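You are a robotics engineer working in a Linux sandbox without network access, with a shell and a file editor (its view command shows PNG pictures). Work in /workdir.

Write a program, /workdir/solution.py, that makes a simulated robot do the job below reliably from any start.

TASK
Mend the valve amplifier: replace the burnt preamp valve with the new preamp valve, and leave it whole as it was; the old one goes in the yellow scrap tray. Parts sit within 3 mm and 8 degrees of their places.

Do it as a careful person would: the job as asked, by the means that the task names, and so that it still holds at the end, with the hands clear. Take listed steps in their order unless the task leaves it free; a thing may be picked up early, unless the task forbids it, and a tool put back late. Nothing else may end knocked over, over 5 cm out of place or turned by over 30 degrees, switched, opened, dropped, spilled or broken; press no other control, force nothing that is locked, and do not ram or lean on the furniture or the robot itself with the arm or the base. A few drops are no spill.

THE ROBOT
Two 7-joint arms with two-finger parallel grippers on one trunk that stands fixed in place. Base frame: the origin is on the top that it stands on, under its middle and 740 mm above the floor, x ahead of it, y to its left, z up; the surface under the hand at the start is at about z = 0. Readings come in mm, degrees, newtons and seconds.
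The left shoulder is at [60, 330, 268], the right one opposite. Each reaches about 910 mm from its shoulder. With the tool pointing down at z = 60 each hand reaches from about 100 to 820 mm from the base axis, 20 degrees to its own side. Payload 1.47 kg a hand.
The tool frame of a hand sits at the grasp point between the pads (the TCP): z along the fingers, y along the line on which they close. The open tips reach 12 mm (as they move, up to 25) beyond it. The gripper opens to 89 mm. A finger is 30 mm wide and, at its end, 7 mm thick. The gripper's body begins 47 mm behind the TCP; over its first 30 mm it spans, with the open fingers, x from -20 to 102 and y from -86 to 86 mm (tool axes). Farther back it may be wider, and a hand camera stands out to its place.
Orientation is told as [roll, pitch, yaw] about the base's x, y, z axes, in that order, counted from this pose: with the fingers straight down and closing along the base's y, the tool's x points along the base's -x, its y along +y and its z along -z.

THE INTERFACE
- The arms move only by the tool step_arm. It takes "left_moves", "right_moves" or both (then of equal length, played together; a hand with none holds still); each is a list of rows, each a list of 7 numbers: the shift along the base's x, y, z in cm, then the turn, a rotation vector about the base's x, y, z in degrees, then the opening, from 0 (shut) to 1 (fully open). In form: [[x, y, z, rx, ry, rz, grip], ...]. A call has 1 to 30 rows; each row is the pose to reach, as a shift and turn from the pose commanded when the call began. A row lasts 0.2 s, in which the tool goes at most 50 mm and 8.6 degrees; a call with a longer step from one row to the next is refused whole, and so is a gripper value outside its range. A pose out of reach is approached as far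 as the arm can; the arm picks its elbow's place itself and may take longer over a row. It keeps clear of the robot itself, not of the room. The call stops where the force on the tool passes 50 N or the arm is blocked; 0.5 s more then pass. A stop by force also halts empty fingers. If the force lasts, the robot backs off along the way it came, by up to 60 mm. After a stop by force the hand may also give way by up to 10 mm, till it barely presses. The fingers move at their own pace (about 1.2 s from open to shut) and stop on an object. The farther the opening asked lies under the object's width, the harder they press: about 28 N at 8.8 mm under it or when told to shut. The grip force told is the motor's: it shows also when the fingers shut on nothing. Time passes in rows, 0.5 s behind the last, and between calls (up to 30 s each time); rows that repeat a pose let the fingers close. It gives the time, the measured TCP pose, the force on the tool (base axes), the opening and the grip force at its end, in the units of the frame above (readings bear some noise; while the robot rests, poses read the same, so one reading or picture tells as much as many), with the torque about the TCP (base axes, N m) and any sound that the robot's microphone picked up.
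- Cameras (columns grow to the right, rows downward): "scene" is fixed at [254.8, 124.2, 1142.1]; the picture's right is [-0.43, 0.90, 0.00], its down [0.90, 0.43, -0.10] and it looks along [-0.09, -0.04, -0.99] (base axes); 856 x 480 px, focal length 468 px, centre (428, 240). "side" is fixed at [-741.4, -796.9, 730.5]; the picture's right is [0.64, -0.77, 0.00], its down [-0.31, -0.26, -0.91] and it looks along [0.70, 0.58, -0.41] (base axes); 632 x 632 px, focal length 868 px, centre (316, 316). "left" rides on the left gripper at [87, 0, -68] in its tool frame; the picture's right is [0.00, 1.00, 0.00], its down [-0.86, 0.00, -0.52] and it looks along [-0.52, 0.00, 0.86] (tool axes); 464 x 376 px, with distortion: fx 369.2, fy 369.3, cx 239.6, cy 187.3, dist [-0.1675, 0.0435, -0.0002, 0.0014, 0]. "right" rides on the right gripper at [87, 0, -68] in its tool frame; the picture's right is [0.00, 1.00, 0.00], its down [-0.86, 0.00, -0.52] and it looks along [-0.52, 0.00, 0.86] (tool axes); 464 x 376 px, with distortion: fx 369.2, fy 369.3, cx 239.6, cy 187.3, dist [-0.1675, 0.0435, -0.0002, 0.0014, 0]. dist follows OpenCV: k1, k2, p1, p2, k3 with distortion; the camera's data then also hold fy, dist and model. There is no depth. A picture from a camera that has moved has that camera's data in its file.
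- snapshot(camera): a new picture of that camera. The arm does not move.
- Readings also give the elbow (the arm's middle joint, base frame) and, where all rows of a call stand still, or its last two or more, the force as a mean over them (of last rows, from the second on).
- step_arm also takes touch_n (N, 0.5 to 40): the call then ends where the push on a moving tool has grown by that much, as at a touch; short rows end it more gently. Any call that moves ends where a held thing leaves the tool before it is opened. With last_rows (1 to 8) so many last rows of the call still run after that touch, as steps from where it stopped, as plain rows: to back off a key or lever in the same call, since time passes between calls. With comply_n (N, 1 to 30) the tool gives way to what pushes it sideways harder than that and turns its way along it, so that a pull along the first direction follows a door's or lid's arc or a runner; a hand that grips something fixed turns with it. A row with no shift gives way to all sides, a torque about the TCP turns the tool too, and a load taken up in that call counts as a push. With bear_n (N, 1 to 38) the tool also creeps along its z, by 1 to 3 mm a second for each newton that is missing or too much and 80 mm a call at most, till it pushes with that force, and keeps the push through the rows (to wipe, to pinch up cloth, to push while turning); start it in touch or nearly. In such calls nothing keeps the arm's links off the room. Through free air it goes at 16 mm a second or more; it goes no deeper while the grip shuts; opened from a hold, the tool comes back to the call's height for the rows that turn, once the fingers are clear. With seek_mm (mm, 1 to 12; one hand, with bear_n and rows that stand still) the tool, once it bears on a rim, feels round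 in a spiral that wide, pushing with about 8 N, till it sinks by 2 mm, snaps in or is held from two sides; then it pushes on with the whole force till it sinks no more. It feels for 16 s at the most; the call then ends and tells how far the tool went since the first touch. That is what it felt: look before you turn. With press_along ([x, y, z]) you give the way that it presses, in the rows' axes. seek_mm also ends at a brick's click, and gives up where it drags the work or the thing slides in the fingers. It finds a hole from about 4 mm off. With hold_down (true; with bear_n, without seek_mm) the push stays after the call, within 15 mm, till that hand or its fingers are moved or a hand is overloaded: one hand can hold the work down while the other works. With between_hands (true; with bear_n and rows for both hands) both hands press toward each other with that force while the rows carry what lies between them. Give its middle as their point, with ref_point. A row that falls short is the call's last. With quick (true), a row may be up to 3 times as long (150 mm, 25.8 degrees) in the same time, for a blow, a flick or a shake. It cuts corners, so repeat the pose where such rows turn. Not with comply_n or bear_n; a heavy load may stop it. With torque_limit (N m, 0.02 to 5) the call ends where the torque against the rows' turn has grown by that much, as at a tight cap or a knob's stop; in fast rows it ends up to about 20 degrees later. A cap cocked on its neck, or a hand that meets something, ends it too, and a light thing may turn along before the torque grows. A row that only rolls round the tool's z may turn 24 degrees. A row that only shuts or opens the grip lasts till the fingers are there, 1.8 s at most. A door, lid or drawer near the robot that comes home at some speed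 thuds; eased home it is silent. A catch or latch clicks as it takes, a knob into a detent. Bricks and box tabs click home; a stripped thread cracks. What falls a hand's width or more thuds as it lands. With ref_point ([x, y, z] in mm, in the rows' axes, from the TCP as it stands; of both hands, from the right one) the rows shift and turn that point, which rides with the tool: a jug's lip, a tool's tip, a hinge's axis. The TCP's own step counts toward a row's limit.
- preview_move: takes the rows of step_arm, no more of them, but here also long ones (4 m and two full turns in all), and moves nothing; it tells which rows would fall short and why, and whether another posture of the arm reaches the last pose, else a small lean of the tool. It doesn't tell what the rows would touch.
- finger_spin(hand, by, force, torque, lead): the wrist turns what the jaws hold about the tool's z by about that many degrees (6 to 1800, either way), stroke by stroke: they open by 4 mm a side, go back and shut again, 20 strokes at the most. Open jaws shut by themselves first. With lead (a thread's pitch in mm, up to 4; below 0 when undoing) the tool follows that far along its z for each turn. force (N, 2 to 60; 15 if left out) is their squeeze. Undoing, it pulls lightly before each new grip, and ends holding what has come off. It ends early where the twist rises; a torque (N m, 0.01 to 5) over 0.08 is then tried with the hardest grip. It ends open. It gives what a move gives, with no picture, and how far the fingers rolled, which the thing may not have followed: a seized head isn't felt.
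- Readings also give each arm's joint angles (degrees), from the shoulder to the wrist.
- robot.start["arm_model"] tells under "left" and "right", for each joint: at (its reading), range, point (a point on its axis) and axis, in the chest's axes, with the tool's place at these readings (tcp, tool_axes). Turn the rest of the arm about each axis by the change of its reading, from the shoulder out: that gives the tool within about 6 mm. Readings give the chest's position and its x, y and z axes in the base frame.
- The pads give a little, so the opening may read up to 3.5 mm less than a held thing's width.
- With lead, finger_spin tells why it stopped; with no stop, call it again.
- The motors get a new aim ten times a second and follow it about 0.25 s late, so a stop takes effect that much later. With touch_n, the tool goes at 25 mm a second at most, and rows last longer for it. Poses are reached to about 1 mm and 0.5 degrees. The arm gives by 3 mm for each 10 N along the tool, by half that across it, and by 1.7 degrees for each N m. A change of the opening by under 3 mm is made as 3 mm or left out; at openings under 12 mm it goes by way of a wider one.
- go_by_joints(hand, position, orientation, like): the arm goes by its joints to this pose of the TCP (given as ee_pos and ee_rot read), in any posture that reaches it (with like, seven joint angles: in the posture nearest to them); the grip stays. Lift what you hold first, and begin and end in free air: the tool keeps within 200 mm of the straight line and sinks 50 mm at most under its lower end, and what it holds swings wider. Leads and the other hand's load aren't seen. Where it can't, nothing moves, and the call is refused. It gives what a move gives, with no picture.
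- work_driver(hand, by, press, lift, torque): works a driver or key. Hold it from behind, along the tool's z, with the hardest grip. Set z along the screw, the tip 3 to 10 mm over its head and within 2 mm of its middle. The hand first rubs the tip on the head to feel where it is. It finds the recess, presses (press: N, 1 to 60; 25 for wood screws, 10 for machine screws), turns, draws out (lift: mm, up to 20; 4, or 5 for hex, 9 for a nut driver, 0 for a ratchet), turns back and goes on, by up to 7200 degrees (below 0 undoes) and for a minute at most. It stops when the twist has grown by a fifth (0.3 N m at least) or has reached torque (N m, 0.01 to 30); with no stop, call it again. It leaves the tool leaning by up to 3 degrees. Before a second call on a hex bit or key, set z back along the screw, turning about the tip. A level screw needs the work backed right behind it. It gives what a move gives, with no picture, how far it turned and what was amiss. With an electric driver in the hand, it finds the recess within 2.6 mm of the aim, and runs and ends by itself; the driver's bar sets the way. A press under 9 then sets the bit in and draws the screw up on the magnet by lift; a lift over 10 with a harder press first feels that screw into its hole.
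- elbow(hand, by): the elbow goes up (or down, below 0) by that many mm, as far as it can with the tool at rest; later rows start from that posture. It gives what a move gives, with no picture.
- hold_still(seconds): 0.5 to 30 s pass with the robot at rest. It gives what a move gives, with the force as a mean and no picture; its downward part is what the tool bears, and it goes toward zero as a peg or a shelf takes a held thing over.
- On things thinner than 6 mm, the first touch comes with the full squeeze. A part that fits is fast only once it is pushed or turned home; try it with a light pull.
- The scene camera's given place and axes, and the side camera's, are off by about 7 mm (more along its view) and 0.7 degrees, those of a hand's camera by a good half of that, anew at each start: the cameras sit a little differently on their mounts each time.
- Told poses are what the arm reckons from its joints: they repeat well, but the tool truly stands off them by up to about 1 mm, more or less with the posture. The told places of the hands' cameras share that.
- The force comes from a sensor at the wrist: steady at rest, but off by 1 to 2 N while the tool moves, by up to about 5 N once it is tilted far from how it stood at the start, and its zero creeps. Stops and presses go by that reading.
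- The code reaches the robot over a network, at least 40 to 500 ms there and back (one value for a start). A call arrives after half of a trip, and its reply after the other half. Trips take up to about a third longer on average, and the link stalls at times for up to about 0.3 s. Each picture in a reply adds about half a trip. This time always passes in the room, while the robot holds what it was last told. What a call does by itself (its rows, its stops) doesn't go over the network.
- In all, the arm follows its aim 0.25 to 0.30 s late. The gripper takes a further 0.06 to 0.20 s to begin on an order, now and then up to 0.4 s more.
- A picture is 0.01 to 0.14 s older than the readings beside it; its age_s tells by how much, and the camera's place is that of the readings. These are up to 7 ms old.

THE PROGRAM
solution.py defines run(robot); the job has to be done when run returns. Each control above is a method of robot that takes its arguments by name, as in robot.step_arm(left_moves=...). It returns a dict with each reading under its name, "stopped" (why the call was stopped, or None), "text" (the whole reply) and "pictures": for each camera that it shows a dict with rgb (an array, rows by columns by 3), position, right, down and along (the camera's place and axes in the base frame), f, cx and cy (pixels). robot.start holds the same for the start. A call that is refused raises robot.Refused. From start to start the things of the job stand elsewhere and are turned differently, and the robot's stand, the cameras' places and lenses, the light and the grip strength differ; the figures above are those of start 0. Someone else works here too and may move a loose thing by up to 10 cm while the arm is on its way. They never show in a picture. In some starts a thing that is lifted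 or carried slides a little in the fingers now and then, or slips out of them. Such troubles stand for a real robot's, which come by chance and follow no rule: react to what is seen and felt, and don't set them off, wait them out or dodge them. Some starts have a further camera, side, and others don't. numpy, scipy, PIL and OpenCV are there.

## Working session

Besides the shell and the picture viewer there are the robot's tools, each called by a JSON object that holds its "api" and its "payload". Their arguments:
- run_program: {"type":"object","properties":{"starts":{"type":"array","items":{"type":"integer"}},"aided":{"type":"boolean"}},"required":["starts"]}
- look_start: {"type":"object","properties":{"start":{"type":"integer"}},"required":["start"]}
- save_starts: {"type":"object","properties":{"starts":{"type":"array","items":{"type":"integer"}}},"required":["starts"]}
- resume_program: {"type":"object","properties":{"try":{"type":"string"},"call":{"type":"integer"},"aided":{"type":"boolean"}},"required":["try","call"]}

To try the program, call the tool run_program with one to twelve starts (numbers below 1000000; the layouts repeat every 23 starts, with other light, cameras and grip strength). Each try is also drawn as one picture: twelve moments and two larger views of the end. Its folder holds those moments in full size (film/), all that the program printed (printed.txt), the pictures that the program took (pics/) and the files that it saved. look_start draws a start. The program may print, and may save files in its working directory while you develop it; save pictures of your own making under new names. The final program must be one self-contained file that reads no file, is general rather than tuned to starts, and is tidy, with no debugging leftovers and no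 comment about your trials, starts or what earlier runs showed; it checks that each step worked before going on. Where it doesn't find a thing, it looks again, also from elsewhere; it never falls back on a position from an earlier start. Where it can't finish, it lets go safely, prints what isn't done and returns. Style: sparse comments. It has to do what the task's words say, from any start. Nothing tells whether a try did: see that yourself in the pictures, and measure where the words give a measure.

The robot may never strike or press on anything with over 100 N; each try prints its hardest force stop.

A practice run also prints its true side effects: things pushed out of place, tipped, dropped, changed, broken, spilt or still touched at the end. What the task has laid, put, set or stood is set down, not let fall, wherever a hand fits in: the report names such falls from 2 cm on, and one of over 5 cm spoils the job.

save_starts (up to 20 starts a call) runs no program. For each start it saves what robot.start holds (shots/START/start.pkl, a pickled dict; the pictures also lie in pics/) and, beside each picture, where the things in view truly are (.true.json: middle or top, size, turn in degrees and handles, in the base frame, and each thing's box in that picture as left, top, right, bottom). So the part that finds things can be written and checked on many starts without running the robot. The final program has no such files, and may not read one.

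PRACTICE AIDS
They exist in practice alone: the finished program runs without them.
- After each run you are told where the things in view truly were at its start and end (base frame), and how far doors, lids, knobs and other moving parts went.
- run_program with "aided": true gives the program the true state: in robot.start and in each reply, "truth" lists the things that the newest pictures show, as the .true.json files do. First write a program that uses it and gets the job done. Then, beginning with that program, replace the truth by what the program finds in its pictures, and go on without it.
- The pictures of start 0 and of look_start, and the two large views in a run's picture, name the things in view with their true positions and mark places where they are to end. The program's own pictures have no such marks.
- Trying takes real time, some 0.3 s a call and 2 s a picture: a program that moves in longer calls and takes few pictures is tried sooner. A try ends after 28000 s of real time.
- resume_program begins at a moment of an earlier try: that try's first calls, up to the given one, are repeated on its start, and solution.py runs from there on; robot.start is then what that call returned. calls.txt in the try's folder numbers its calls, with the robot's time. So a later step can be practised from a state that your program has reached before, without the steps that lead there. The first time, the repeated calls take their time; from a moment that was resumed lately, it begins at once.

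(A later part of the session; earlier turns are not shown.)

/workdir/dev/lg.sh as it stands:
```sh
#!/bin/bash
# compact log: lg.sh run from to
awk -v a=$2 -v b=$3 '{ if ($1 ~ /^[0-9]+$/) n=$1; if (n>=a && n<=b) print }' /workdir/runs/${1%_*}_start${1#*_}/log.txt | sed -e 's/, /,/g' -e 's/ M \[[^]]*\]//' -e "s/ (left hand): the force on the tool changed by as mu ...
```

```bash
cd /workdir/dev; wc -l *.py; cat mk.sh; cat fin.py; cat p1_core.py
```

```text
    84 a1.py
    11 a2.py
    43 a3.py
    21 a4.py
    25 a5.py
     1 arm.py
    46 base.py
    30 cam.py
    30 cases.py
    42 dbg.py
    44 ds.py
    17 e1.py
    35 e2.py
    30 e3.py
    24 e4.py
    13 e5.py
    16 fin.py
    53 kin.py
    48 labels.py
    15 mont.py
   203 p1_core.py
     9 p1_looks.py
   164 p2_view.py
    84 p3_room.py
   149 p3_sparts.py
   147 p3_tfind.py
   277 p4_job.py
   349 p5_steps.py
     1 q.py
    97 rodlab.py
    12 signs.py
     5 sub.py
    14 summ.py
    35 t_fit.py
    25 t_gauge.py
    12 t_l5.py
    10 t_map.py
    22 t_opt.py
    21 t_reach.py
    21 t_up.py
    43 train1.py
    83 train2.py
  2411 total
#!/bin/bash
cd /workdir/dev; cat p1_*.py p2_view.py p3_*.py p4_job.py p5_steps.py dbg.py $1 > ../solution.py; python3 -m py_compile ../solution.py
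import re,textwrap,sys
D='/workdir/dev/'
L={}; exec(open(D+'p1_looks.py').read(),L)
looks='\n# Weights of the traits by which each rod shows in a picture: standing, and not standing.\nLOOKS = {\n'
for n,two in L['LOOKS'].items():
    looks+=f"    '{n}': (\n"
    for w in two:
        looks+=textwrap.fill('dict('+', '.join(f'{a}={b:g}' for a,b in w.items())+'),',116,initial_indent=' '*8,subsequent_indent=' '*13)+'\n'
    looks+='    ),\n'
looks+='}\n'
src=''.join(open(D+f+'.py').read() for f in 'p1_core p2_view p3_room p3_sparts p3_tfind p4_job p5_steps'.split())
src=src.replace('\n\n\nclass Trouble','\n'+looks+'\n\nclass Trouble',1)
src='\n'.join(l for l in src.split('\n') if not re.match(r'\s*(log\(|log_job|robot = Spy)',l))
open('/workdir/solution.py' if len(sys.argv)<2 else sys.argv[1],'w').write(src)
compile(src,'s','exec')
print(src.count('\n'),'lines; longest',max(map(len,src.split('\n'))))
import copy
from itertools import product
from operator import itemgetter

import cv2
import numpy as np
from scipy import ndimage
from scipy.spatial.transform import Rotation

UP = np.array([0., 0., 1.])
DOWN = np.diag([-1., 1., -1.])
OPEN = 88.9
DECK = 60.
HOVER = 42.
TALL = 800.
NEAR, WIDE, FAR = (7, 4, 2, 2), (12, 7, 4, 2, 2), (20, 12, 7, 4, 2, 2)
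LIGHTER, REDDER, WARMER = np.array([[.3, .5, .2], [.7, -.7, 0], [.7, .1, -.6]])


class Trouble(Exception):
    pass


def check(good, trouble):
    if not good:
        raise Trouble(trouble)


def unit(v):
    return v / np.linalg.norm(v, axis=-1, keepdims=True)


def spin(rotvec):
    return cv2.Rodrigues(np.radians(np.asarray(rotvec, float)))[0]


def rotvec(M):
    return Rotation.from_matrix(M).as_rotvec(degrees=True)


def wrap(deg):
    return (deg + 180) % 360 - 180


def bearing(v):
    return np.degrees(np.arctan2(v[1], v[0]))


def tool(yaw, pitch=0., roll=0.):
    return spin([0, 0, yaw]) @ spin([0, pitch, 0]) @ spin([roll, 0, 0]) @ DOWN


def swing_twist(T):
    axis = np.cross(-UP, T[:, 2])
    swing = axis / max(np.linalg.norm(axis), 1e-9) * np.degrees(np.arccos(np.clip(-T[2, 2], -1, 1)))
    return swing, bearing((spin(-swing) @ T @ DOWN)[:, 0])


class Pose:
    """A place and axes; called with points of its own frame, it gives them in the outer one."""

    def __init__(self, p=(0, 0, 0), R=np.eye(3)):
        self.p, self.R = np.array(p, float), R

    def __call__(self, points):
        return self.p + np.asarray(points, float) @ self.R.T

    def __matmul__(self, other):
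        return Pose(self(other.p), self.R @ other.R)

    def inverse(self):
        return Pose(-self.p @ self.R, self.R.T)

    def moved(self, x, y, z=0., yaw=0.):
        return self @ Pose([x, y, z], spin([0, 0, yaw]))

    def gap(self, other):
        return np.linalg.norm(self.p - other.p)


class Arm:
    def __init__(self, robot, side):
        self.robot, self.side = robot, side
        start = robot.start
        model, chest = start['arm_model'][side], np.array(start['chest position'])
        self.at, self.limits = np.array(model['at']), np.array(model['range'])
        self.points, self.axes = np.array(model['point']) + chest, unit(np.array(model['axis']))
        self.tcp = np.array(model['tcp']) + chest
        self.tool_axes = Rotation.from_matrix(np.array(model['tool_axes']).T).as_matrix()
        self.shoulder = self.points[0]
        self.grip, self.snaps = OPEN, 0
        self.read(start)
        self.p, self.T = self.pos, self.rot

    def read(self, reply):
        get = lambda key: np.array(reply[f'{self.side}_{key}'], float)
        self.pos, self.force, self.moment = get('ee_pos'), get('contact_force'), get('moment')
        self.rot = tool(*get('ee_rot')[::-1])
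        self.width, self.joints = float(get('grip_width')), get('joint angles')
        self.text, self.stopped = reply['text'], reply.get('stopped')
        self.snaps += 'snap' in self.text

    def forward(self, q):
        M, t, points, axes = np.eye(3), np.zeros(3), [], []
        for point, axis, angle in zip(self.points, self.axes, q - self.at):
            points.append(M @ point + t)
            axes.append(M @ axis)
            Q = spin(axis * angle)
            t, M = t + M @ (point - Q @ point), M @ Q
        return M @ self.tcp + t, M @ self.tool_axes, np.array(points), np.array(axes)

    def wrist_angle(self, p, T):
        return wrap(swing_twist(T)[1] - 180 - bearing(p - self.shoulder))

    def may_reach(self, p, T, wrist_range):
        """A quick test of a pose against the length of the arm and the turn of its wrist."""
        x, y, z = (p - self.shoulder) @ T
        return np.hypot(z - 247, np.hypot(x, y) - 76) < 645 and abs(self.wrist_angle(p, T)) < wrist_range

    def forearm(self, p, T):
        """Points under and beside the wrist and the forearm, with the elbow up."""
        wrist = flange = p - 247 * T[:, 2]
        for _ in range(3):
            span, back = np.linalg.norm(self.shoulder - wrist), unit(self.shoulder - wrist)
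            along = np.clip((span ** 2 + 351 ** 2 - 298 ** 2) / (2 * span), -351, 351)
            rise = along * back + np.sqrt(351 ** 2 - along ** 2) * unit(UP - back[2] * back)
            wrist = flange + 76 * unit(rise - rise @ T[:, 2] * T[:, 2] + 1e-6)
        skin = np.array([[0, 0, -70], *product((-55, 55), (-55, 55), [-40])])
        return (np.r_[[flange], line(wrist, wrist + .7 * rise, 8)][:, None] + skin).reshape(-1, 3)

    def posture(self, p, T):
        """Elbow-up joint angles for a pose, or None."""
        sign = self.axes[0, 2]
        q = np.array([sign * bearing(p - self.shoulder), -20, 0, 130, 0, 90, -sign * self.wrist_angle(p, T)])
        for i in range(45):
            x, M, points, axes = self.forward(q)
            error = np.r_[(p - x) / 300, cv2.Rodrigues(T @ M.T)[0].ravel()]
            J = np.r_[np.cross(axes, x - points).T / 300, axes.T]
            inverse = J.T @ np.linalg.inv(J @ J.T + 1e-4 * np.eye(6))
            relax = -np.radians(q) * [0, 0, .5, 0, .15, 0, 0] * (i < 35)
            dq = inverse @ error + (np.eye(7) - inverse @ J) @ relax
            dq *= min(1, .3 / max(abs(dq).max(), 1e-9))
            q = np.clip(q + np.degrees(dq), self.limits[:, 0] + 3, self.limits[:, 1] - 3)
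        return q if np.linalg.norm(error) < 2e-3 else None

    def path(self, p0, T0, p, T, step, turn):
        """Poses along a line; the wrist turns the way that keeps it inside its range."""
        (s0, w0), (s1, _) = swing_twist(T0), swing_twist(T)
        around = wrap(bearing(p - self.shoulder) - bearing(p0 - self.shoulder))
        twist = self.wrist_angle(p, T) - self.wrist_angle(p0, T0) + around
        n = int(max(np.linalg.norm(p - p0) / step, np.hypot(twist, np.linalg.norm(s1 - s0)) / turn)) + 1
        return [(p0 + (p - p0) * k, spin(s0 + (s1 - s0) * k) @ tool(w0 + twist * k)) for k in np.arange(1, n + 1) / n]

    def rows(self, poses):
        rows, last = [], np.zeros(3)
        for p, T in poses:
            turn = rotvec(T @ self.T.T)
            last = turn - 360 * unit(turn) if np.linalg.norm(turn - last) > 200 else turn
            rows.append([*map(float, np.r_[(p - self.p) / 10, last]), self.grip / OPEN])
        return rows

    def play(self, poses, **options):
        reply = self.robot.step_arm(**{f'{self.side}_moves': self.rows(poses)}, **options)
        self.read(reply)
        done = not self.stopped and 'out of reach' not in self.text
        p, T = poses[-1]
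        self.p = p if np.linalg.norm(self.pos - p) < .8 else self.pos
        self.T = T if np.linalg.norm(rotvec(T @ self.rot.T)) < 1 else self.rot
        return done

    def follow(self, poses, **options):
        return all(self.play(poses[i:i + 22], **options) for i in range(0, len(poses), 22))

    def move(self, p=None, T=None, grip=None, step=25, rest=0, **options):
        self.grip = self.grip if grip is None else float(grip)
        poses = self.path(self.p, self.T, self.p if p is None else p, self.T if T is None else T, step, 7.5)
        return self.follow(poses + poses[-1:] * rest, **options)

    def reaches(self, poses):
        poses = poses[::-1 - len(poses) // 30][::-1]
        try:
            return 'every row is in reach' in self.robot.preview_move(**{f'{self.side}_moves': self.rows(poses)})['text']
        except self.robot.Refused:
            return False

    def raise_elbow(self):
        if abs(self.joints[2]) > 35:
            try:
                self.read(self.robot.elbow(hand=self.side, by=120))
            except self.robot.Refused:
                pass

    def by_joints(self, p, T, q):
        angles = Rotation.from_matrix(T @ DOWN).as_euler('xyz', degrees=True)
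        try:
            reply = self.robot.go_by_joints(hand=self.side, position=[*map(float, p)],
                                            orientation=[*map(float, angles)], like=[*map(float, q)])
        except self.robot.Refused:
            return False
        self.read(reply)
        done = not self.stopped and np.linalg.norm(self.pos - p) < 5
        self.p, self.T = (np.array(p, float), T) if done else (self.pos, self.rot)
        return done
```

```bash
cd /workdir/dev; cat p4_job.py
```

```text
class Worker:
    """The left arm with its camera: looking, travelling, picking up and setting down."""

    def __init__(self, robot):
        self.robot, self.room = robot, Room()
        self.arm, self.other = Arm(robot, 'left'), Arm(robot, 'right')
        picture, arm, room = robot.start['pictures']['left'], self.arm, self.room
        self.told = arm.rot.T @ (picture['position'] - arm.pos), arm.rot.T @ camera_axes(picture)
        self.mount, self.grey, self.floor = self.told, 0., 300
        self.held = self.in_hand = None
        columns = [room.disc(foot - [back, 0, 0], 63 - back / 3, 900)
                   for foot, back in product((arm.shoulder, self.other.shoulder), (0, 45))]
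        room.put('robot', *columns, room.disc(np.zeros(3), 46, 45), room.block(Pose([-9, 0, 0]), (81, 25), 100),
                 room.block(Pose([-100, 0, 0]), (90, 25), 900))

    def take(self):
        picture = self.robot.snapshot(camera='left')['pictures']['left']
        return picture, self.arm.pos, camera_axes(picture) @ self.told[1].T

    def view(self):
        return View(*self.take(), self.mount, self.arm.width, self.grey)

    def hull(self, opening, margin):
        """Points on the hand in tool axes; its body gets a wider margin than the fingers."""
        return np.concatenate([box_points(low - margin - 3 * (i > 5), high + margin + 3 * (i > 5), 9 if i < 6 else 18)
                               for i, (low, high) in enumerate(hand_boxes(opening))])

    def forearm_lift(self, p, T):
        points = self.arm.forearm(p, T)
        heights = self.room.at(points)
        return (heights * (heights < TALL) - points[:, 2]).max()

    def fits(self, p, T, hull, room, wrist_range=160):
        return (p[0] > room.EDGE and self.arm.may_reach(p, T, wrist_range)
                and room.depth(p + hull @ T.T) < 0 and self.forearm_lift(p, T) < 0)

    def routes(self, p, T):
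        """Rows to a pose that pass over the things on the table and round the robot's own columns."""
        arm, held = self.arm, self.held
        hull = self.hull(held.span if held else arm.grip, 10)
        if held:
            hull = np.r_[hull, self.in_hand(held.points(9, 10))]
        poses = [(arm.p, arm.T)] + arm.path(arm.p, arm.T, p, T, np.clip(np.linalg.norm(p - arm.p) / 24, .1, 8), 2.5)
        share = np.linspace(0, 1, len(poses))
        floor = self.floor if np.linalg.norm((p - arm.p)[:2]) > 50 else 0
        wide, tracks = self.room.widened(6), []
        for bow in ((0, 0), (45, 0), (90, 0), (140, 0), (0, 45), (0, 110), (0, -45), (60, 60), (60, -60), (-40, 0)):
            track = np.array([q for q, _ in poses]) + np.sin(np.pi * share)[:, None] * [*bow, 0]
            points = np.array([q + hull @ R.T for q, (_, R) in zip(track, poses)])
            heights = self.room.at(points)
            lift = np.maximum((np.maximum(heights * (heights < TALL), floor) - points[..., 2]).max(1), 0)
            lift = np.maximum(lift, [self.forearm_lift(q, R) for q, (_, R) in zip(track, poses)])
            crowded = (heights > TALL).sum() / 3 + (wide.at(points) > TALL).sum() / 15
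            tracks.append((crowded + np.hypot(*bow) / 4 + lift.max(), track, lift))
        for _, track, lift in sorted(tracks, key=itemgetter(0))[:3]:
            away = abs(np.arange(len(poses)) - np.arange(len(poses))[:, None])
            track[:, 2] = (track[:, 2] + lift - 8 * np.maximum(away - 2, 0)).max(1)
            fine = [(q, R) for q, (_, R) in zip(track, poses)]
            fine = arm.path(arm.p, arm.T, *fine[0], 8, 2.5) + fine + arm.path(*fine[-1], p, T, 8, 2.5)
            yield thin_out([(arm.p, arm.T)] + fine, 28 if held else 42) + [(p, T)] * 2

    def travel(self, p, T, then=None):
        """Goes to a pose if there is a way, and if the place then is in reach from there."""
        self.arm.raise_elbow()
        for rows in self.routes(np.array(p, float), T):
            if self.arm.reaches(rows + ([] if then is None else [(then, T)])):
                check(self.arm.follow(rows), 'the arm was stopped on its way')
                return True
        return False

    def aim(self, target, yaw, distance, pitch=0.):
        T = tool(yaw, pitch)
        return target - T @ (self.mount[0] + distance * self.mount[1][:, 2]), T

    def look_round(self, target, distance, count=3):
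        """Views of a point from sides as different as the room allows."""
        arm, room, hull, options = self.arm, self.room, self.hull(self.arm.grip, 10), []
        ring = circle(target, UP, 6, 4)
        ring[:, 2] = np.maximum(ring[:, 2], np.minimum(room.at(ring), target[2] + 35))
        for side in range(0, 360, 15):
            for farther, skew, slant in product((0, 45, 100), (0, 35, -35), (30, 21, 40)):
                eye, T = target + spin([0, 0, side]) @ spin([0, -slant, 0]) @ UP * (distance + farther), tool(side + skew)
                p = eye - T @ self.mount[0]
                if self.fits(p, T, hull, room, 150) and room.in_sight(eye, ring).all():
                    options.append((arm.wrist_angle(p, T) - skew, p, T))
                    break
        if not options:
            return []
        angles = np.array([option[0] for option in options])
        span = min(np.ptp(angles), 85 * (count - 1))
        now = arm.wrist_angle(arm.p, arm.T)
        middle = np.clip(now, angles.min() + span / 2, angles.max() - span / 2)
        views, used = [], []
        for wanted in middle + np.linspace(-.5, .5, count) * span * (1 if now < middle else -1):
            for _ in range(min(8, len(options))):
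                options.sort(key=lambda option: abs(option[0] - wanted) + sum(abs(option[0] - a) < 35 for a in used) * 150)
                angle, p, T = options.pop(0)
                if self.travel(p, T):
                    views.append(self.view())
                    used.append(angle)
                    break
        return views

    def places_round(self, point):
        """Where to look for a thing last known at a point: there, and then farther and farther afield."""
        places = [np.array([x, y, 25.]) for x, y in product((40, 250, 460), (-420, -210, 0, 210, 420, 630))]
        places = [place for place in places if np.linalg.norm(place - point) > 90 and self.room.at(place) < TALL]
        return [point] + sorted(places, key=lambda place: np.linalg.norm(place - point))[:7]

    def leads(self, rod):
        """Points that are worth a close look for a rod."""
        if not rod.lost:
            yield rod.middle(), []
        for place in self.places_round(rod.middle()):
            self.room.put(rod.name)
            log('TAG', rod.name, 'far')
            views, tried = self.look_round(place, 340), []
            if not views:
                continue
            finder = Finder(rod, views, self.room, place)
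            for guess, score in zip(*finder.search(190)):
                if score > -3 and len(tried) < 2 and all(np.linalg.norm(guess[:2] - other) > 40 for other in tried):
                    tried.append(guess[:2])
                    log('lead', guess, score)
                    rod.pose = finder.pose(guess)
                    self.room.stamp(rod)
                    yield rod.middle(), views

    def locate_rod(self, rod, count):
        best, rod.marked = (-3, rod.pose, None), False
        self.arm.move(grip=rod.width + 30)
        for doubts, (point, far) in enumerate(self.leads(rod)):
            log('TAG', rod.name, 'near')
            views = self.look_round(point, 210, count)
            if not views:
                continue
            guesses, scores = Finder(rod, views + far, self.room, point).search(45)
            finder = Finder(rod, views, self.room, point)
            guesses, scores = finder.refine(guesses[:1].repeat(6, 0), 4, 1.)
            log('found', guesses[0], scores[0])
            best = max(best, (scores[0], finder.pose(guesses[0]), views), key=itemgetter(0))
            if best[0] > max(-.8 - doubts, -2.5):
                break
        _, rod.pose, views = best
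        rod.lost = not views
        self.room.put(rod.name)
        check(views, f'the {rod.name} is nowhere to be seen')
        self.room.stamp(rod)
        return views

    def reach_for(self, part):
        """Brings the open hand over the best grip that the room allows, and returns its place."""
        arm, room, tried = self.arm, self.room.without(part), []
        wide, now, grasps, options = room.widened(1), arm.wrist_angle(arm.p, arm.T), part.grasps(), []
        tiers = (18, 1.5, 0), (11, 1.5, 30), (8, 0, 120)
        for span, (play, margin, surcharge) in product({grasp[1] for grasp in grasps}, tiers):
            hull = self.hull(span + play, margin)
            for cost, width, p, T in grasps:
                if width == span and self.fits(p, T, hull, room, 178):
                    wrist, tight = arm.wrist_angle(p, T), wide.depth(p + hull @ T.T) > 0
                    cost += surcharge + abs(wrist - now) / 400 + 50 * (abs(wrist) > 165) + 60 * tight
                    options.append((cost, span, span + play, p, T))
        for _, part.span, opening, p, T in sorted(options, key=itemgetter(0)):
            if len(tried) < 30 and (opening, id(T)) not in tried:
                tried.append((opening, id(T)))
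                if opening != arm.grip:
                    arm.move(grip=opening)
                if self.travel(p + HOVER * UP, T, then=p):
                    log('grasp', _, opening, p, rotvec(T @ DOWN))
                    return p
        raise Trouble(f'the {part.name} is out of reach')

    def take_hold(self, part, p, T):
        arm = self.arm
        arm.move(p + HOVER * UP, T, rest=1)
        arm.move(p, step=5, rest=1, touch_n=4)
        check(np.linalg.norm(arm.pos - p) < 4, f'the fingers met something over the {part.name}')
        arm.move(grip=0)
        check(abs(arm.width - part.span) < 3, f'the fingers missed the {part.name}')

    def carry(self, part, height):
        arm = self.arm
        self.held, self.in_hand = part, Pose(arm.pos, arm.T).inverse() @ part.pose
        self.room.put(part.name)
        check(arm.follow([(arm.p + UP * z, arm.T) for z in np.r_[2:16:2, 20:height:8, height]]),
              f'the {part.name} did not come up')

    def follow_held(self):
        self.held.pose = Pose(self.arm.pos, self.arm.T) @ self.in_hand

    def gauge(self, view):
        """Measures again how the held part sits in the fingers."""
        part, hand = self.held, Pose(self.arm.pos, self.arm.T)
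        self.follow_held()
        pivot = Pose(part.pose([0, 0, part.length]), hand.R)
        unmoved = part.refit([view], np.divide(part.CARRIED, 6), pivot, (3, 2))[1]
        pose, share = max((part.refit([view], part.CARRIED, pivot, reaches) for reaches in (NEAR, FAR)), key=itemgetter(1))
        check(share > .35, f'the {part.name} is askew in the fingers')
        slid = pose.gap(part.pose) > 3.5 or np.linalg.norm(rotvec(pose.R @ part.pose.R.T)) > 2
        if isinstance(part, Valve) or (slid and share > unmoved + .1):
            self.in_hand = hand.inverse() @ pose

    def pose_for(self, pose):
        """The tool pose that brings the held part to a pose."""
        hand = pose @ self.in_hand.inverse()
        return hand.p, hand.R

    def let_go(self):
        arm, part = self.arm, self.held
        self.follow_held()
        arm.move(grip=part.span + 14)
        self.held, part.lost = None, False
        self.room.stamp(part)
        above = part.pose(part.points(99))[:, 2].max() - arm.p[2] + 36
        arm.move(arm.p + UP * max(above, HOVER), step=12, rest=1)

    def lower(self, p, force, play=8):
        """Goes down until the held part touches; tells how far that was above the expected height."""
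        arm = self.arm
        arm.move(p - UP * play, step=3, touch_n=force)
        check(arm.width > self.held.span - 3, f'the {self.held.name} slipped out')
        return arm.pos[2] - p[2] if 'changed by as much' in arm.text else -np.inf

    def free_spots(self, half, near):
        """Places on the bare table for a rectangle in line with a pose, the nearest to it first."""
        room = self.room
        taken = ~room.bare | (room.top > 0)
        n = int(np.hypot(*half) / room.CELL) + 1
        offsets = room.CELL * np.moveaxis(np.mgrid[-n:n + 1, -n:n + 1], 0, -1)
        inside = np.float32((abs(offsets @ near.R[:2, :2]) <= half).all(-1))
        blocked = cv2.filter2D(np.float32(taken), -1, inside)
        elbow_room = ndimage.distance_transform_edt(room.top < 40) * room.CELL
        reach = np.linalg.norm(room.xy - self.arm.shoulder[:2], axis=-1)
        cost = np.linalg.norm(room.xy - near.p[:2], axis=-1) + 4 * np.maximum(95 - elbow_room, 0) + 5 * blocked
        cost += 2 * np.maximum(280 - reach, 0) + 1e3 * ((reach < 215) | (reach > 700) | (room.xy[..., 0] < 100))
        for _ in range(10):
            spot = room.xy.reshape(-1, 2)[cost.argmin()]
            yield Pose(np.r_[spot, 0], near.R)
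            cost[np.linalg.norm(room.xy - spot, axis=-1) < 50] = 1e6

    def ways_down(self, hull, stand):
        """Tool poses that put the held part on the origin, turned every way: one list for standing, one for lying."""
        part = self.held
        if not isinstance(part, Rod):
            return [[self.in_hand.inverse()]]
        x, _, z = self.in_hand.R[:, 2]
        lean, ways = np.degrees(np.arctan2(x, -z)), []
        pitches = [lean, lean - 90 * np.sign(lean)] if part.span == part.width else [0]
        for pitch in pitches if stand else sorted(pitches, key=abs):
            R = tool(0, pitch) @ self.in_hand.R
            lying = R[2, 2] < .7
            hand = Pose(UP * lying * part.width / 2 - R[:, 2] * [1, 1, 0] * part.length / 2, R) @ self.in_hand.inverse()
            hand.p[2] += lying * np.clip(.5 - hand(hull)[:, 2].min(), 0, 14)
            ways.append([Pose().moved(0, 0, 0, yaw) @ hand for yaw in range(0, 360, 15) if abs(pitch) < 72])
        return ways

    def set_down(self, spots, stand=True):
        arm, part, wide = self.arm, self.held, self.room.widened(8)
        hull, now = self.hull(part.span + 14, 1), arm.wrist_angle(arm.p, arm.T)
        for hands, spot in product(self.ways_down(hull, stand), spots):
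            options = []
            for p, T in (((spot @ hand).p, (spot @ hand).R) for hand in hands):
                wrist, steep = arm.wrist_angle(p, T), T[2, 2] > -.85
                # A steeply tilted hand has to point across the arm, or the elbow swings out.
                if self.fits(p, T, hull, self.room) and not (steep and (abs(wrist) < 80 or wide.depth(arm.forearm(p, T)) > 0)):
                    options.append((abs(abs(wrist) - 115) if steep else abs(wrist - now) + abs(wrist) / 2, steep, p, T))
            for _, steep, p, T in sorted(options, key=itemgetter(0))[:5]:
                if steep and not (self.travel(p + UP * 230, tool(swing_twist(T)[1])) and self.travel(p + UP * 200, T, then=p)):
                    continue
                if self.travel(p + UP * 16, T, then=p):
                    if abs(self.lower(p, 2)) < 10:
                        return self.let_go()
                    arm.move(p + UP * HOVER)
                    break
        raise Trouble(f'there is no place for the {part.name}')
```

```bash
cd /workdir/dev; cat p5_steps.py
```

```text
class Job(Worker):
    def __init__(self, robot):
        super().__init__(robot)
        self.amp, self.socket, self.cage, self.shield = Amplifier(), Socket(), Cage(), Shield()
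        self.old, self.new = Valve('burnt valve'), Valve('new valve')
        self.tray, self.shots, self.troubled = None, [], False

    def survey(self):
        arm, shift = self.arm, 15 * len(self.shots)
        if not self.shots:
            for q in np.array([[100., -30, -100, 95, 0, 70, -90], [150, -10, -168, 80, 0, 75, -90]]):
                self.other.by_joints(*self.other.forward(q)[:2], q)
        arm.move(arm.p + UP * max(400 - arm.p[2], 0), grip=OPEN)
        log('TAG', 'survey')
        for x, y in ((230, 470), (230, 100), (210, -200)):
            p, T = self.aim(np.array([x + shift, y, 0.]), 180 - shift / 2, 560, 20)
            q = arm.posture(p, T)
            if (q is not None and arm.by_joints(p, T, q)) or self.travel(p, T):
                self.shots.append(self.take())
        check(self.shots, 'the table is out of view')
        self.map_table()

    def map_table(self):
        room, pictures = self.room, [shot[0] for shot in self.shots]
        self.mount = measure_mount(pictures, self.told)
        self.grey = np.median([light_and_hue(picture['rgb'])[1] for picture in pictures], (0, 1, 2))
        views = [View(*shot, self.mount, OPEN, self.grey) for shot in self.shots]
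        check(self.find_amp(views), 'the amplifier is not to be seen')
        check(self.find_tray(views), 'the scrap tray is not to be seen')
        score, board = room.match(views, 'green', 12, (44, 39))
        log('board', score, board.p)
        if score > .3:
            room.put('board', room.block(board, (50, 45), 12), room.disc(board.p, 20, 21))
        self.new.pose, self.new.lost = board if score > .3 else self.amp.pose.moved(0, -220), True
        self.cage.pose = self.amp.pose.moved(0, 0, DECK)
        room.stamp(self.cage)
        room.scan(views)
        self.floor = 65

    def find_amp(self, views):
        amp, fits = Amplifier(), []
        score, chassis = self.room.match(views, 'red', 50, (72, 142))
        for turn in (0, 180):
            amp.pose = chassis.moved(0, 0, 0, turn).moved(-amp.BACK, 0)
            fits.append(amp.refit(views, [10, 10, .01, .01, .01, 4], reaches=(12, 8, 5, 3, 2)))
        pose, share = max(fits, key=itemgetter(1))
        log('amp', score, pose.p, share)
        if score > .3 and share > .3 and pose.gap(self.amp.pose) > 8:
            self.place_amp(pose)
        return score > .3 and share > .3

    def place_amp(self, pose):
        self.amp.pose, self.socket.pose = pose, pose.moved(0, self.amp.SOCKET, DECK)
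        self.room.put('amplifier', *self.amp.heights(self.room))

    def find_tray(self, views):
        room = self.room
        score, tray = room.match(views, 'yellow', 18, (65, 50))
        log('tray', score, tray.p, bearing(tray.R[:, 0]))
        if score > .6:
            self.tray = tray
            room.put('tray', room.block(tray, (66, 51), 26) - room.block(tray, (55, 40), 22))
        return score > .6

    def locate_tray(self):
        for place in self.places_round(self.tray.p):
            log('TAG', 'tray')
            views = self.look_round(place, 360, 2)
            if views and self.find_tray(views):
                return views
        raise Trouble('the scrap tray is nowhere to be seen')

    def locate_cage(self):
        cage, room, last = self.cage, self.room, self.cage.pose
        for place in self.places_round(cage.middle())[:4]:
            log('TAG', 'cage far')
            views = self.look_round(place * [1, 1, 0] + UP * 110, 380)
            for level in (0, DECK) * bool(views):
                within = np.linalg.norm(room.xy - place[:2], axis=-1) < 200
                score, handle = room.match(views, 'wood', level + 104, (8, 26), within)
                cage.pose = handle.moved(0, 0, level, 180 * (handle.R[:, 0] @ last.R[:, 0] < 0))
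                cage.pose, share = cage.refit(views, [6, 6, .1, .01, .01, 8], reaches=(14, 10, 7, 4, 2, 2))
                if score > .3 and share > .4:
                    cage.lost = False
                    return room.stamp(cage)
        cage.pose = last
        raise Trouble('the cage is not to be seen standing anywhere')

    def locate(self, part):
        if part is self.cage:
            return self.locate_cage()
        views = self.locate_rod(part, 4 if part is self.new else 3)
        if part is self.new and part.upright():
            part.find_stripe(views, self.room.without(part))

    def in_socket(self, part):
        return isinstance(part, Rod) and part.upright() and part.pose.gap(self.socket.pose) < 8

    def approach(self, part):
        """Brings the open hand over a part, and returns the place where it is to grip."""
        if not self.in_socket(part):
            return self.reach_for(part)
        p, part.span = self.socket.pose([0, 0, part.GRIP + 2]), part.width
        self.arm.move(grip=part.width + 14)
        check(self.travel(p + HOVER * UP, self.socket.pose.R @ tool(0)), 'the socket is out of reach')
        return p

    def sight(self, part, view):
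        """How a part has shifted from where it was thought to be, or None if it isn't there."""
        if isinstance(part, Valve) and self.in_socket(part):
            return Pose() if self.sight_socket(view) else None
        if isinstance(part, Valve) or not part.upright():
            finder = Finder(part, [view], self.room, part.middle())
            guesses, scores = finder.refine(finder.guess(part.pose).repeat(6, 0), 4, 1.2)
            log('sight', finder.pose(guesses[0]).p - part.pose.p, scores[0])
            return Pose() if scores[0] > -6 else None
        pose, share = part.refit([view], part.RESTING, reaches=FAR)
        return pose @ part.pose.inverse() if share > .6 else None

    def sight_socket(self, view):
        pose, share = self.socket.refit([view], self.socket.RESTING, reaches=WIDE)
        if share > .5 and self.socket.empty:
            self.socket.pose = pose
        return share > .5 and pose.gap(self.socket.pose) < 3

    def pick(self, part):
        arm = self.arm
        for _ in range(3):
            if part.lost or (part is self.new and not self.in_socket(part)):
                self.locate(part)
            p = self.approach(part)
            log('TAG', part.name, 'over')
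            shift = self.sight(part, self.view())
            if shift:
                part.pose = shift @ part.pose
                break
            self.lose(part)
        check(shift, f'the {part.name} is not where it was seen')
        part.lost, seated = True, self.in_socket(part)
        if seated and part is self.shield:
            self.socket.pose = Pose(part.pose.p, self.socket.pose.R)
        self.take_hold(part, shift(p), shift.R @ arm.T)
        self.settle(part)
        self.carry(part, 100 if part is self.cage else 66 if seated else 30)

    def lose(self, part):
        part.lost = True
        self.arm.move(self.arm.p + UP * 60)
        if part.pose.p[2] > DECK - 5:
            self.recheck_amp()

    def recheck_amp(self):
        log('TAG', 'amp')
        views = self.look_round(self.amp.pose([30, 0, DECK]), 450)
        check(views and self.find_amp(views), 'the amplifier is not to be seen')

    def settle(self, part):
        """Works out where the closed fingers have brought a part that still rests on its place."""
        hand = Pose(self.arm.pos, self.arm.T)
        if isinstance(part, Rod) and part.span == part.width:
            local = hand.inverse() @ part.pose
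            axis = unit(local.R[:, 2] * [1, 0, 1])
            part.pose = hand @ Pose(local([0, 0, 30]) * [1, 0, 1], spin(np.degrees(np.cross(local.R[:, 2], axis))) @ local.R)
            part.pose = part.pose.moved(0, 0, -30)
        part.marked = False
        if part is self.old or hand.R[:, 2] @ part.pose.R[:, 2] > -.998:
            return
        log('TAG', part.name, 'grip')
        view = self.view()
        if part is self.new and not part.find_stripe([view], Room()):
            return
        pose, share = part.refit([view], part.GRIPPED, Pose(part.pose([0, 0, part.length]), hand.R), WIDE)
        if share > .3:
            part.pose, part.marked = pose, share > .5

    def park(self):
        places = {self.cage: ((45, 123), (60, 400)), self.shield: ((30, 30), (120, 200))}
        half, near = places.get(self.held, ((40, 40), (150, -190)))
        if self.in_hand.R[2, 2] > -.9:
            half, near = (45, 45), (30, 630)
        self.set_down(self.free_spots(half, self.amp.pose.moved(*near)))

    def press_home(self, home, clear):
        """Lowers the held part from the height clear onto its home, pushes it in and lets go."""
        arm, part, snaps = self.arm, self.held, self.arm.snaps
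        p, T = self.pose_for(home)
        arm.move(p + UP * clear, T, step=8, rest=2)
        above = self.lower(p, 4)
        if above > 13:
            arm.move(rest=8, bear_n=6, seek_mm=3)
            above = self.lower(np.r_[arm.p[:2], p[2]], 4)
        check(abs(above) < 13, f'the {part.name} does not go onto its place')
        for more, options in ((0, {}), (3, {}), (6, {}), (6, {'seek_mm': 3})):
            arm.move(rest=9, bear_n=part.PUSH + more, **options)
            if arm.snaps > snaps or arm.stopped:
                break
        if not arm.stopped:
            arm.move(arm.p + UP * (part.PUSH + more) / 4, rest=1)
        check(arm.snaps > snaps, f'the {part.name} did not snap home')
        self.in_hand = Pose(arm.pos, arm.T).inverse() @ home
        self.let_go()
        log('TAG', part.name, 'home')
        view = self.view()
        if part is self.new:
            arm.move(T=self.socket.pose.R @ tool(0), rest=1)
            view = self.view()
            part.find_stripe([view], Room())
        part.pose, share = part.refit([view], part.SEATED)
        off = home.inverse() @ part.pose
        log('off', off.p, bearing(off.R[:, 0]), share)
        check(share > .5 and off.gap(Pose()) < 2.5 and abs(bearing(off.R[:, 0])) < 5, f'the {part.name} does not sit right')

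    def take_cage_off(self):
        cage = self.cage
        if not cage.lost:
            log('TAG', 'cage round')
            pose, share = cage.refit(self.look_round(cage.pose([0, 0, cage.ROOF]), 220), cage.RESTING, reaches=WIDE)
            cage.lost = share < .4
        if cage.lost:
            self.locate_cage()
        else:
            cage.pose = pose
        if cage.pose.gap(self.amp.pose.moved(0, 0, DECK)) < 12:
            self.place_amp(cage.pose.moved(0, 0, -DECK))
        self.pick(cage)
        self.shield.pose = self.socket.pose.moved(0, 0, 0, 180)
        self.room.stamp(self.shield)
        self.park()

    def take_shield_off(self):
        self.old.pose = self.socket.pose.moved(0, 0, 2)
        self.room.stamp(self.old)
        self.pick(self.shield)
        self.park()

    def scrap_old_valve(self):
        old = self.old
        self.pick(old)
        self.socket.empty = True
        self.locate_tray()
        self.set_down([self.tray.moved(x, 0, 4) for x in (0, 25, -25)], stand=False)
        finder = Finder(old, self.locate_tray(), self.room, self.tray.p)
        guesses, scores = finder.search(85)
        log('found', guesses[0], scores[0])
        old.lost = True
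        check(scores[0] > -2 and (abs(self.tray.inverse()(finder.pose(guesses[0])([0, 0, 27]))) < [60, 45, 40]).all(),
              'the burnt valve is not in the tray')

    def held_straight(self):
        return self.in_hand.R[2, 2] < -.995 and self.in_hand.p[2] > self.held.GRIP - 6

    def keyed(self):
        """Whether the new valve is held straight, with its stripe toward the camera."""
        return self.held_straight() and self.new.marked and abs(bearing(self.in_hand.R[:, 0])) < 30

    def fit_new_valve(self):
        valve = self.new
        for _ in range(4):
            self.pick(valve)
            if self.keyed():
                break
            self.park()
        check(self.held, 'the new valve could not be taken with its stripe in view')
        home = lambda: self.socket.pose.moved(0, 0, 2, 180)
        check(self.travel(*self.pose_for(home().moved(0, 0, 42))), 'the socket is out of reach')
        log('TAG', 'socket')
        view = self.view()
        check(self.sight_socket(view), 'the socket is not where it was')
        self.follow_held()
        check(valve.find_stripe([view], Room()), 'the stripe has turned out of view')
        self.in_hand = Pose(self.arm.pos, self.arm.T).inverse() @ valve.pose
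        self.gauge(view)
        check(self.keyed(), 'the new valve has turned in the fingers')
        self.press_home(home(), 16)
        self.socket.empty = False

    def put_shield_on(self):
        self.pick(self.shield)
        for _ in range(3):
            if self.held_straight():
                break
            self.park()
            self.pick(self.shield)
        home = self.socket.pose.moved(0, 0, 0, bearing(DOWN @ self.in_hand.R[:, 0]))
        check(self.travel(*self.pose_for(home.moved(0, 0, 72))), 'the socket is out of reach')
        log('TAG', 'shield up')
        view = self.view()
        check(self.sight_socket(view), 'the socket is not where it was')
        self.gauge(view)
        self.press_home(home, 66)

    def put_cage_on(self):
        self.pick(self.cage)
        home = self.amp.pose.moved(0, 0, DECK)
        check(self.travel(*self.pose_for(home.moved(0, 0, 100))), 'the amplifier is out of reach')
        log('TAG', 'cage up')
        self.gauge(self.view())
        self.press_home(home, 90)

    def recover(self):
        """After trouble: notes where a dropped part should lie, sets a held one down, and frees the hand."""
        arm, part = self.arm, self.held
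        if part and arm.width < part.span - 3:
            self.held, part.lost = None, True
            part.pose = Pose(arm.pos * [1, 1, 0], self.amp.pose.R)
        elif not part and arm.grip == 0:
            arm.move(grip=arm.width + 14)
        arm.move(arm.p + UP * np.clip(260 - arm.p[2], 0, 100), step=10)
        if self.held:
            self.park()

    def attempt(self, step, tries=4):
        for _ in range(tries):
            try:
                if self.troubled:
                    self.recover()
                self.troubled = False
                step()
                return True
            except (Trouble, self.robot.Refused) as trouble:
                print(f'Trouble: {trouble}.')
                log('TROUBLE', trouble)
                self.troubled = True
        return False

    def withdraw(self):
        arm = self.arm
        if self.troubled:
            self.attempt(lambda: None, 2)
        if self.held:
            self.lower(arm.p * [1, 1, 0], 3)
            self.let_go()
        arm.move(arm.p + UP * max(320 - arm.p[2], 0))


def run(robot):
    robot = Spy(robot)
    job = Job(robot)
    log_job(job)
    steps = [(job.survey, 'find the amplifier'), (job.take_cage_off, 'take the cage off'),
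             (job.take_shield_off, 'take the shield off'), (job.scrap_old_valve, 'put the burnt valve in the scrap tray'),
             (job.fit_new_valve, 'fit the new valve'), (job.put_shield_on, 'put the shield back'),
             (job.put_cage_on, 'put the cage back')]
    while steps and job.attempt(steps[0][0]):
        steps.pop(0)
    job.withdraw()
    print('Not done: ' + ', '.join(words for _, words in steps) + '.' if steps else 'The amplifier is mended.')
```

```bash
cd /workdir/dev; ./lg.sh 026_54 18 48 260
```

```text
18 snap cage_round
refit cage 3 [ 0.15  1.58  0.   -0.    0.    0.42] 0.68 | T [135.0,20.0,115.0] -90.0 0
19 28.6 [132.3,0.2,266.9] [-0.1,-0.2,89.9] F [0.2,0.0,0.2] w 29.9 J [110,-31,-27,135,-14,73,1]  
21 30.0 [135.2,20.1,217.9] [-0.1,-0.2,90.4] F [0.0,-0.1,0.4] w 29.9 J [107,-33,-27,145,-16,65,1]  
grasp 0.0 30 [135.07  20.02 176.  ] [ 0.    0.   90.33]
22 snap cage_over
refit cage 1 [-0.06  0.08 -0.   -0.    0.   -0.12] 0.87 | T [135.0,20.0,115.0] -90.0 0
23 31.2 [135.1,19.9,218.1] [-0.1,-0.1,90.4] F [0.1,-0.1,0.4] w 29.9 J [107,-33,-27,145,-16,65,1]  
24 33.9 [134.9,20.0,176.2] [-0.1,-0.2,90.4] F [0.1,-0.3,0.1] w 29.9 J [108,-30,-30,150,-17,57,1] {'touch_n': 4} 
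25 35.3 [135.0,20.0,176.1] [-0.1,-0.1,90.2] F [0.8,0.1,0.2] w 12.1 J [108,-30,-30,150,-17,57,1]  
26 snap cage_grip
refit cage 1 [-0.14 -0.12  0.    0.    0.    0.01] 0.63 | T [135.0,20.0,115.0] -90.0 0
27 39.7 [134.6,20.3,276.5] [-0.1,-0.1,90.4] F [-0.2,-0.1,-3.0] w 12.1 J [108,-35,-25,137,-14,75,1]  ['heard: pop']
29 45.3 [271.1,441.1,191.2] [0.0,0.3,90.3] F [0.0,0.0,0.1] w 0.0 J [55,-98,-50,153,-56,113,-55]  ['stopped in row 22 (left hand): the held thing left the tool; the commanded pose is now the measured one']
TROUBLE the arm was stopped on its way | T [258.0,390.0,55.0] -90.0 0
30 47.3 [271.4,441.0,260.7] [0.0,0.2,90.3] F [0.1,0.1,0.4] w 0.0 J [60,-89,-40,144,-46,116,-54]  
31 elbo l t 48.7 [270.9,441.2,260.3] [0.1,0.2,90.3] F [0.3,0.0,0.4] w 0.0 J [28,-65,-35,148,-31,92,-79] {'by': 120} 
33 50.9 [187.4,436.3,394.5] [-0.2,0.3,80.0] F [0.2,0.0,0.2] w 0.0 J [28,-69,-20,128,-21,117,-90]  
34 snap cage_far
36 52.9 [268.4,342.5,368.3] [0.1,0.4,89.9] F [-0.1,0.0,0.0] w 0.0 J [28,-54,-15,133,-12,100,-73]  
37 snap cage_far
39 56.9 [367.3,463.4,368.7] [0.2,0.4,-165.0] F [0.0,-0.1,0.2] w 0.0 J [-2,-28,-15,119,-7,87,0]  
40 snap cage_far
refit cage 3 [-0.63 -0.02 -0.02 -0.    0.   -1.81] 0.69 | T [258.0,390.0,55.0] -90.0 0
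41 59.2 [367.2,463.3,368.7] [0.2,0.4,-165.1] F [0.1,-0.1,0.1] w 29.9 J [-2,-28,-15,119,-7,87,0]  
43 63.4 [258.0,389.5,158.0] [0.0,0.3,90.2] F [0.1,-0.2,0.2] w 29.9 J [15,-63,-32,168,-29,73,-80]  
grasp 0.25 30 [257.37 389.95 115.98] [-0.    0.   90.19]
44 snap cage_over
refit cage 1 [ 0.97 -0.32 -0.   -0.    0.   -0.09] 0.81 | T [258.0,390.0,55.0] -90.0 0
45 64.6 [258.0,389.6,158.2] [0.0,0.3,90.2] F [0.0,-0.2,0.2] w 29.9 J [15,-63,-32,168,-29,73,-80]  
46 67.2 [258.4,389.2,116.4] [0.0,0.3,90.2] F [0.2,0.1,0.1] w 29.9 J [14,-59,-37,173,-35,64,-79] {'touch_n': 4} 
47 68.7 [258.2,389.2,115.5] [0.1,0.3,90.2] F [-0.8,0.2,0.1] w 12.1 J [14,-59,-37,173,-35,64,-79]  
48 snap cage_grip
refit cage 1 [-0.19  0.05  0.   -0.   -0.   -0.03] 0.62 | T [258.0,390.0,55.0] -90.0 0
```

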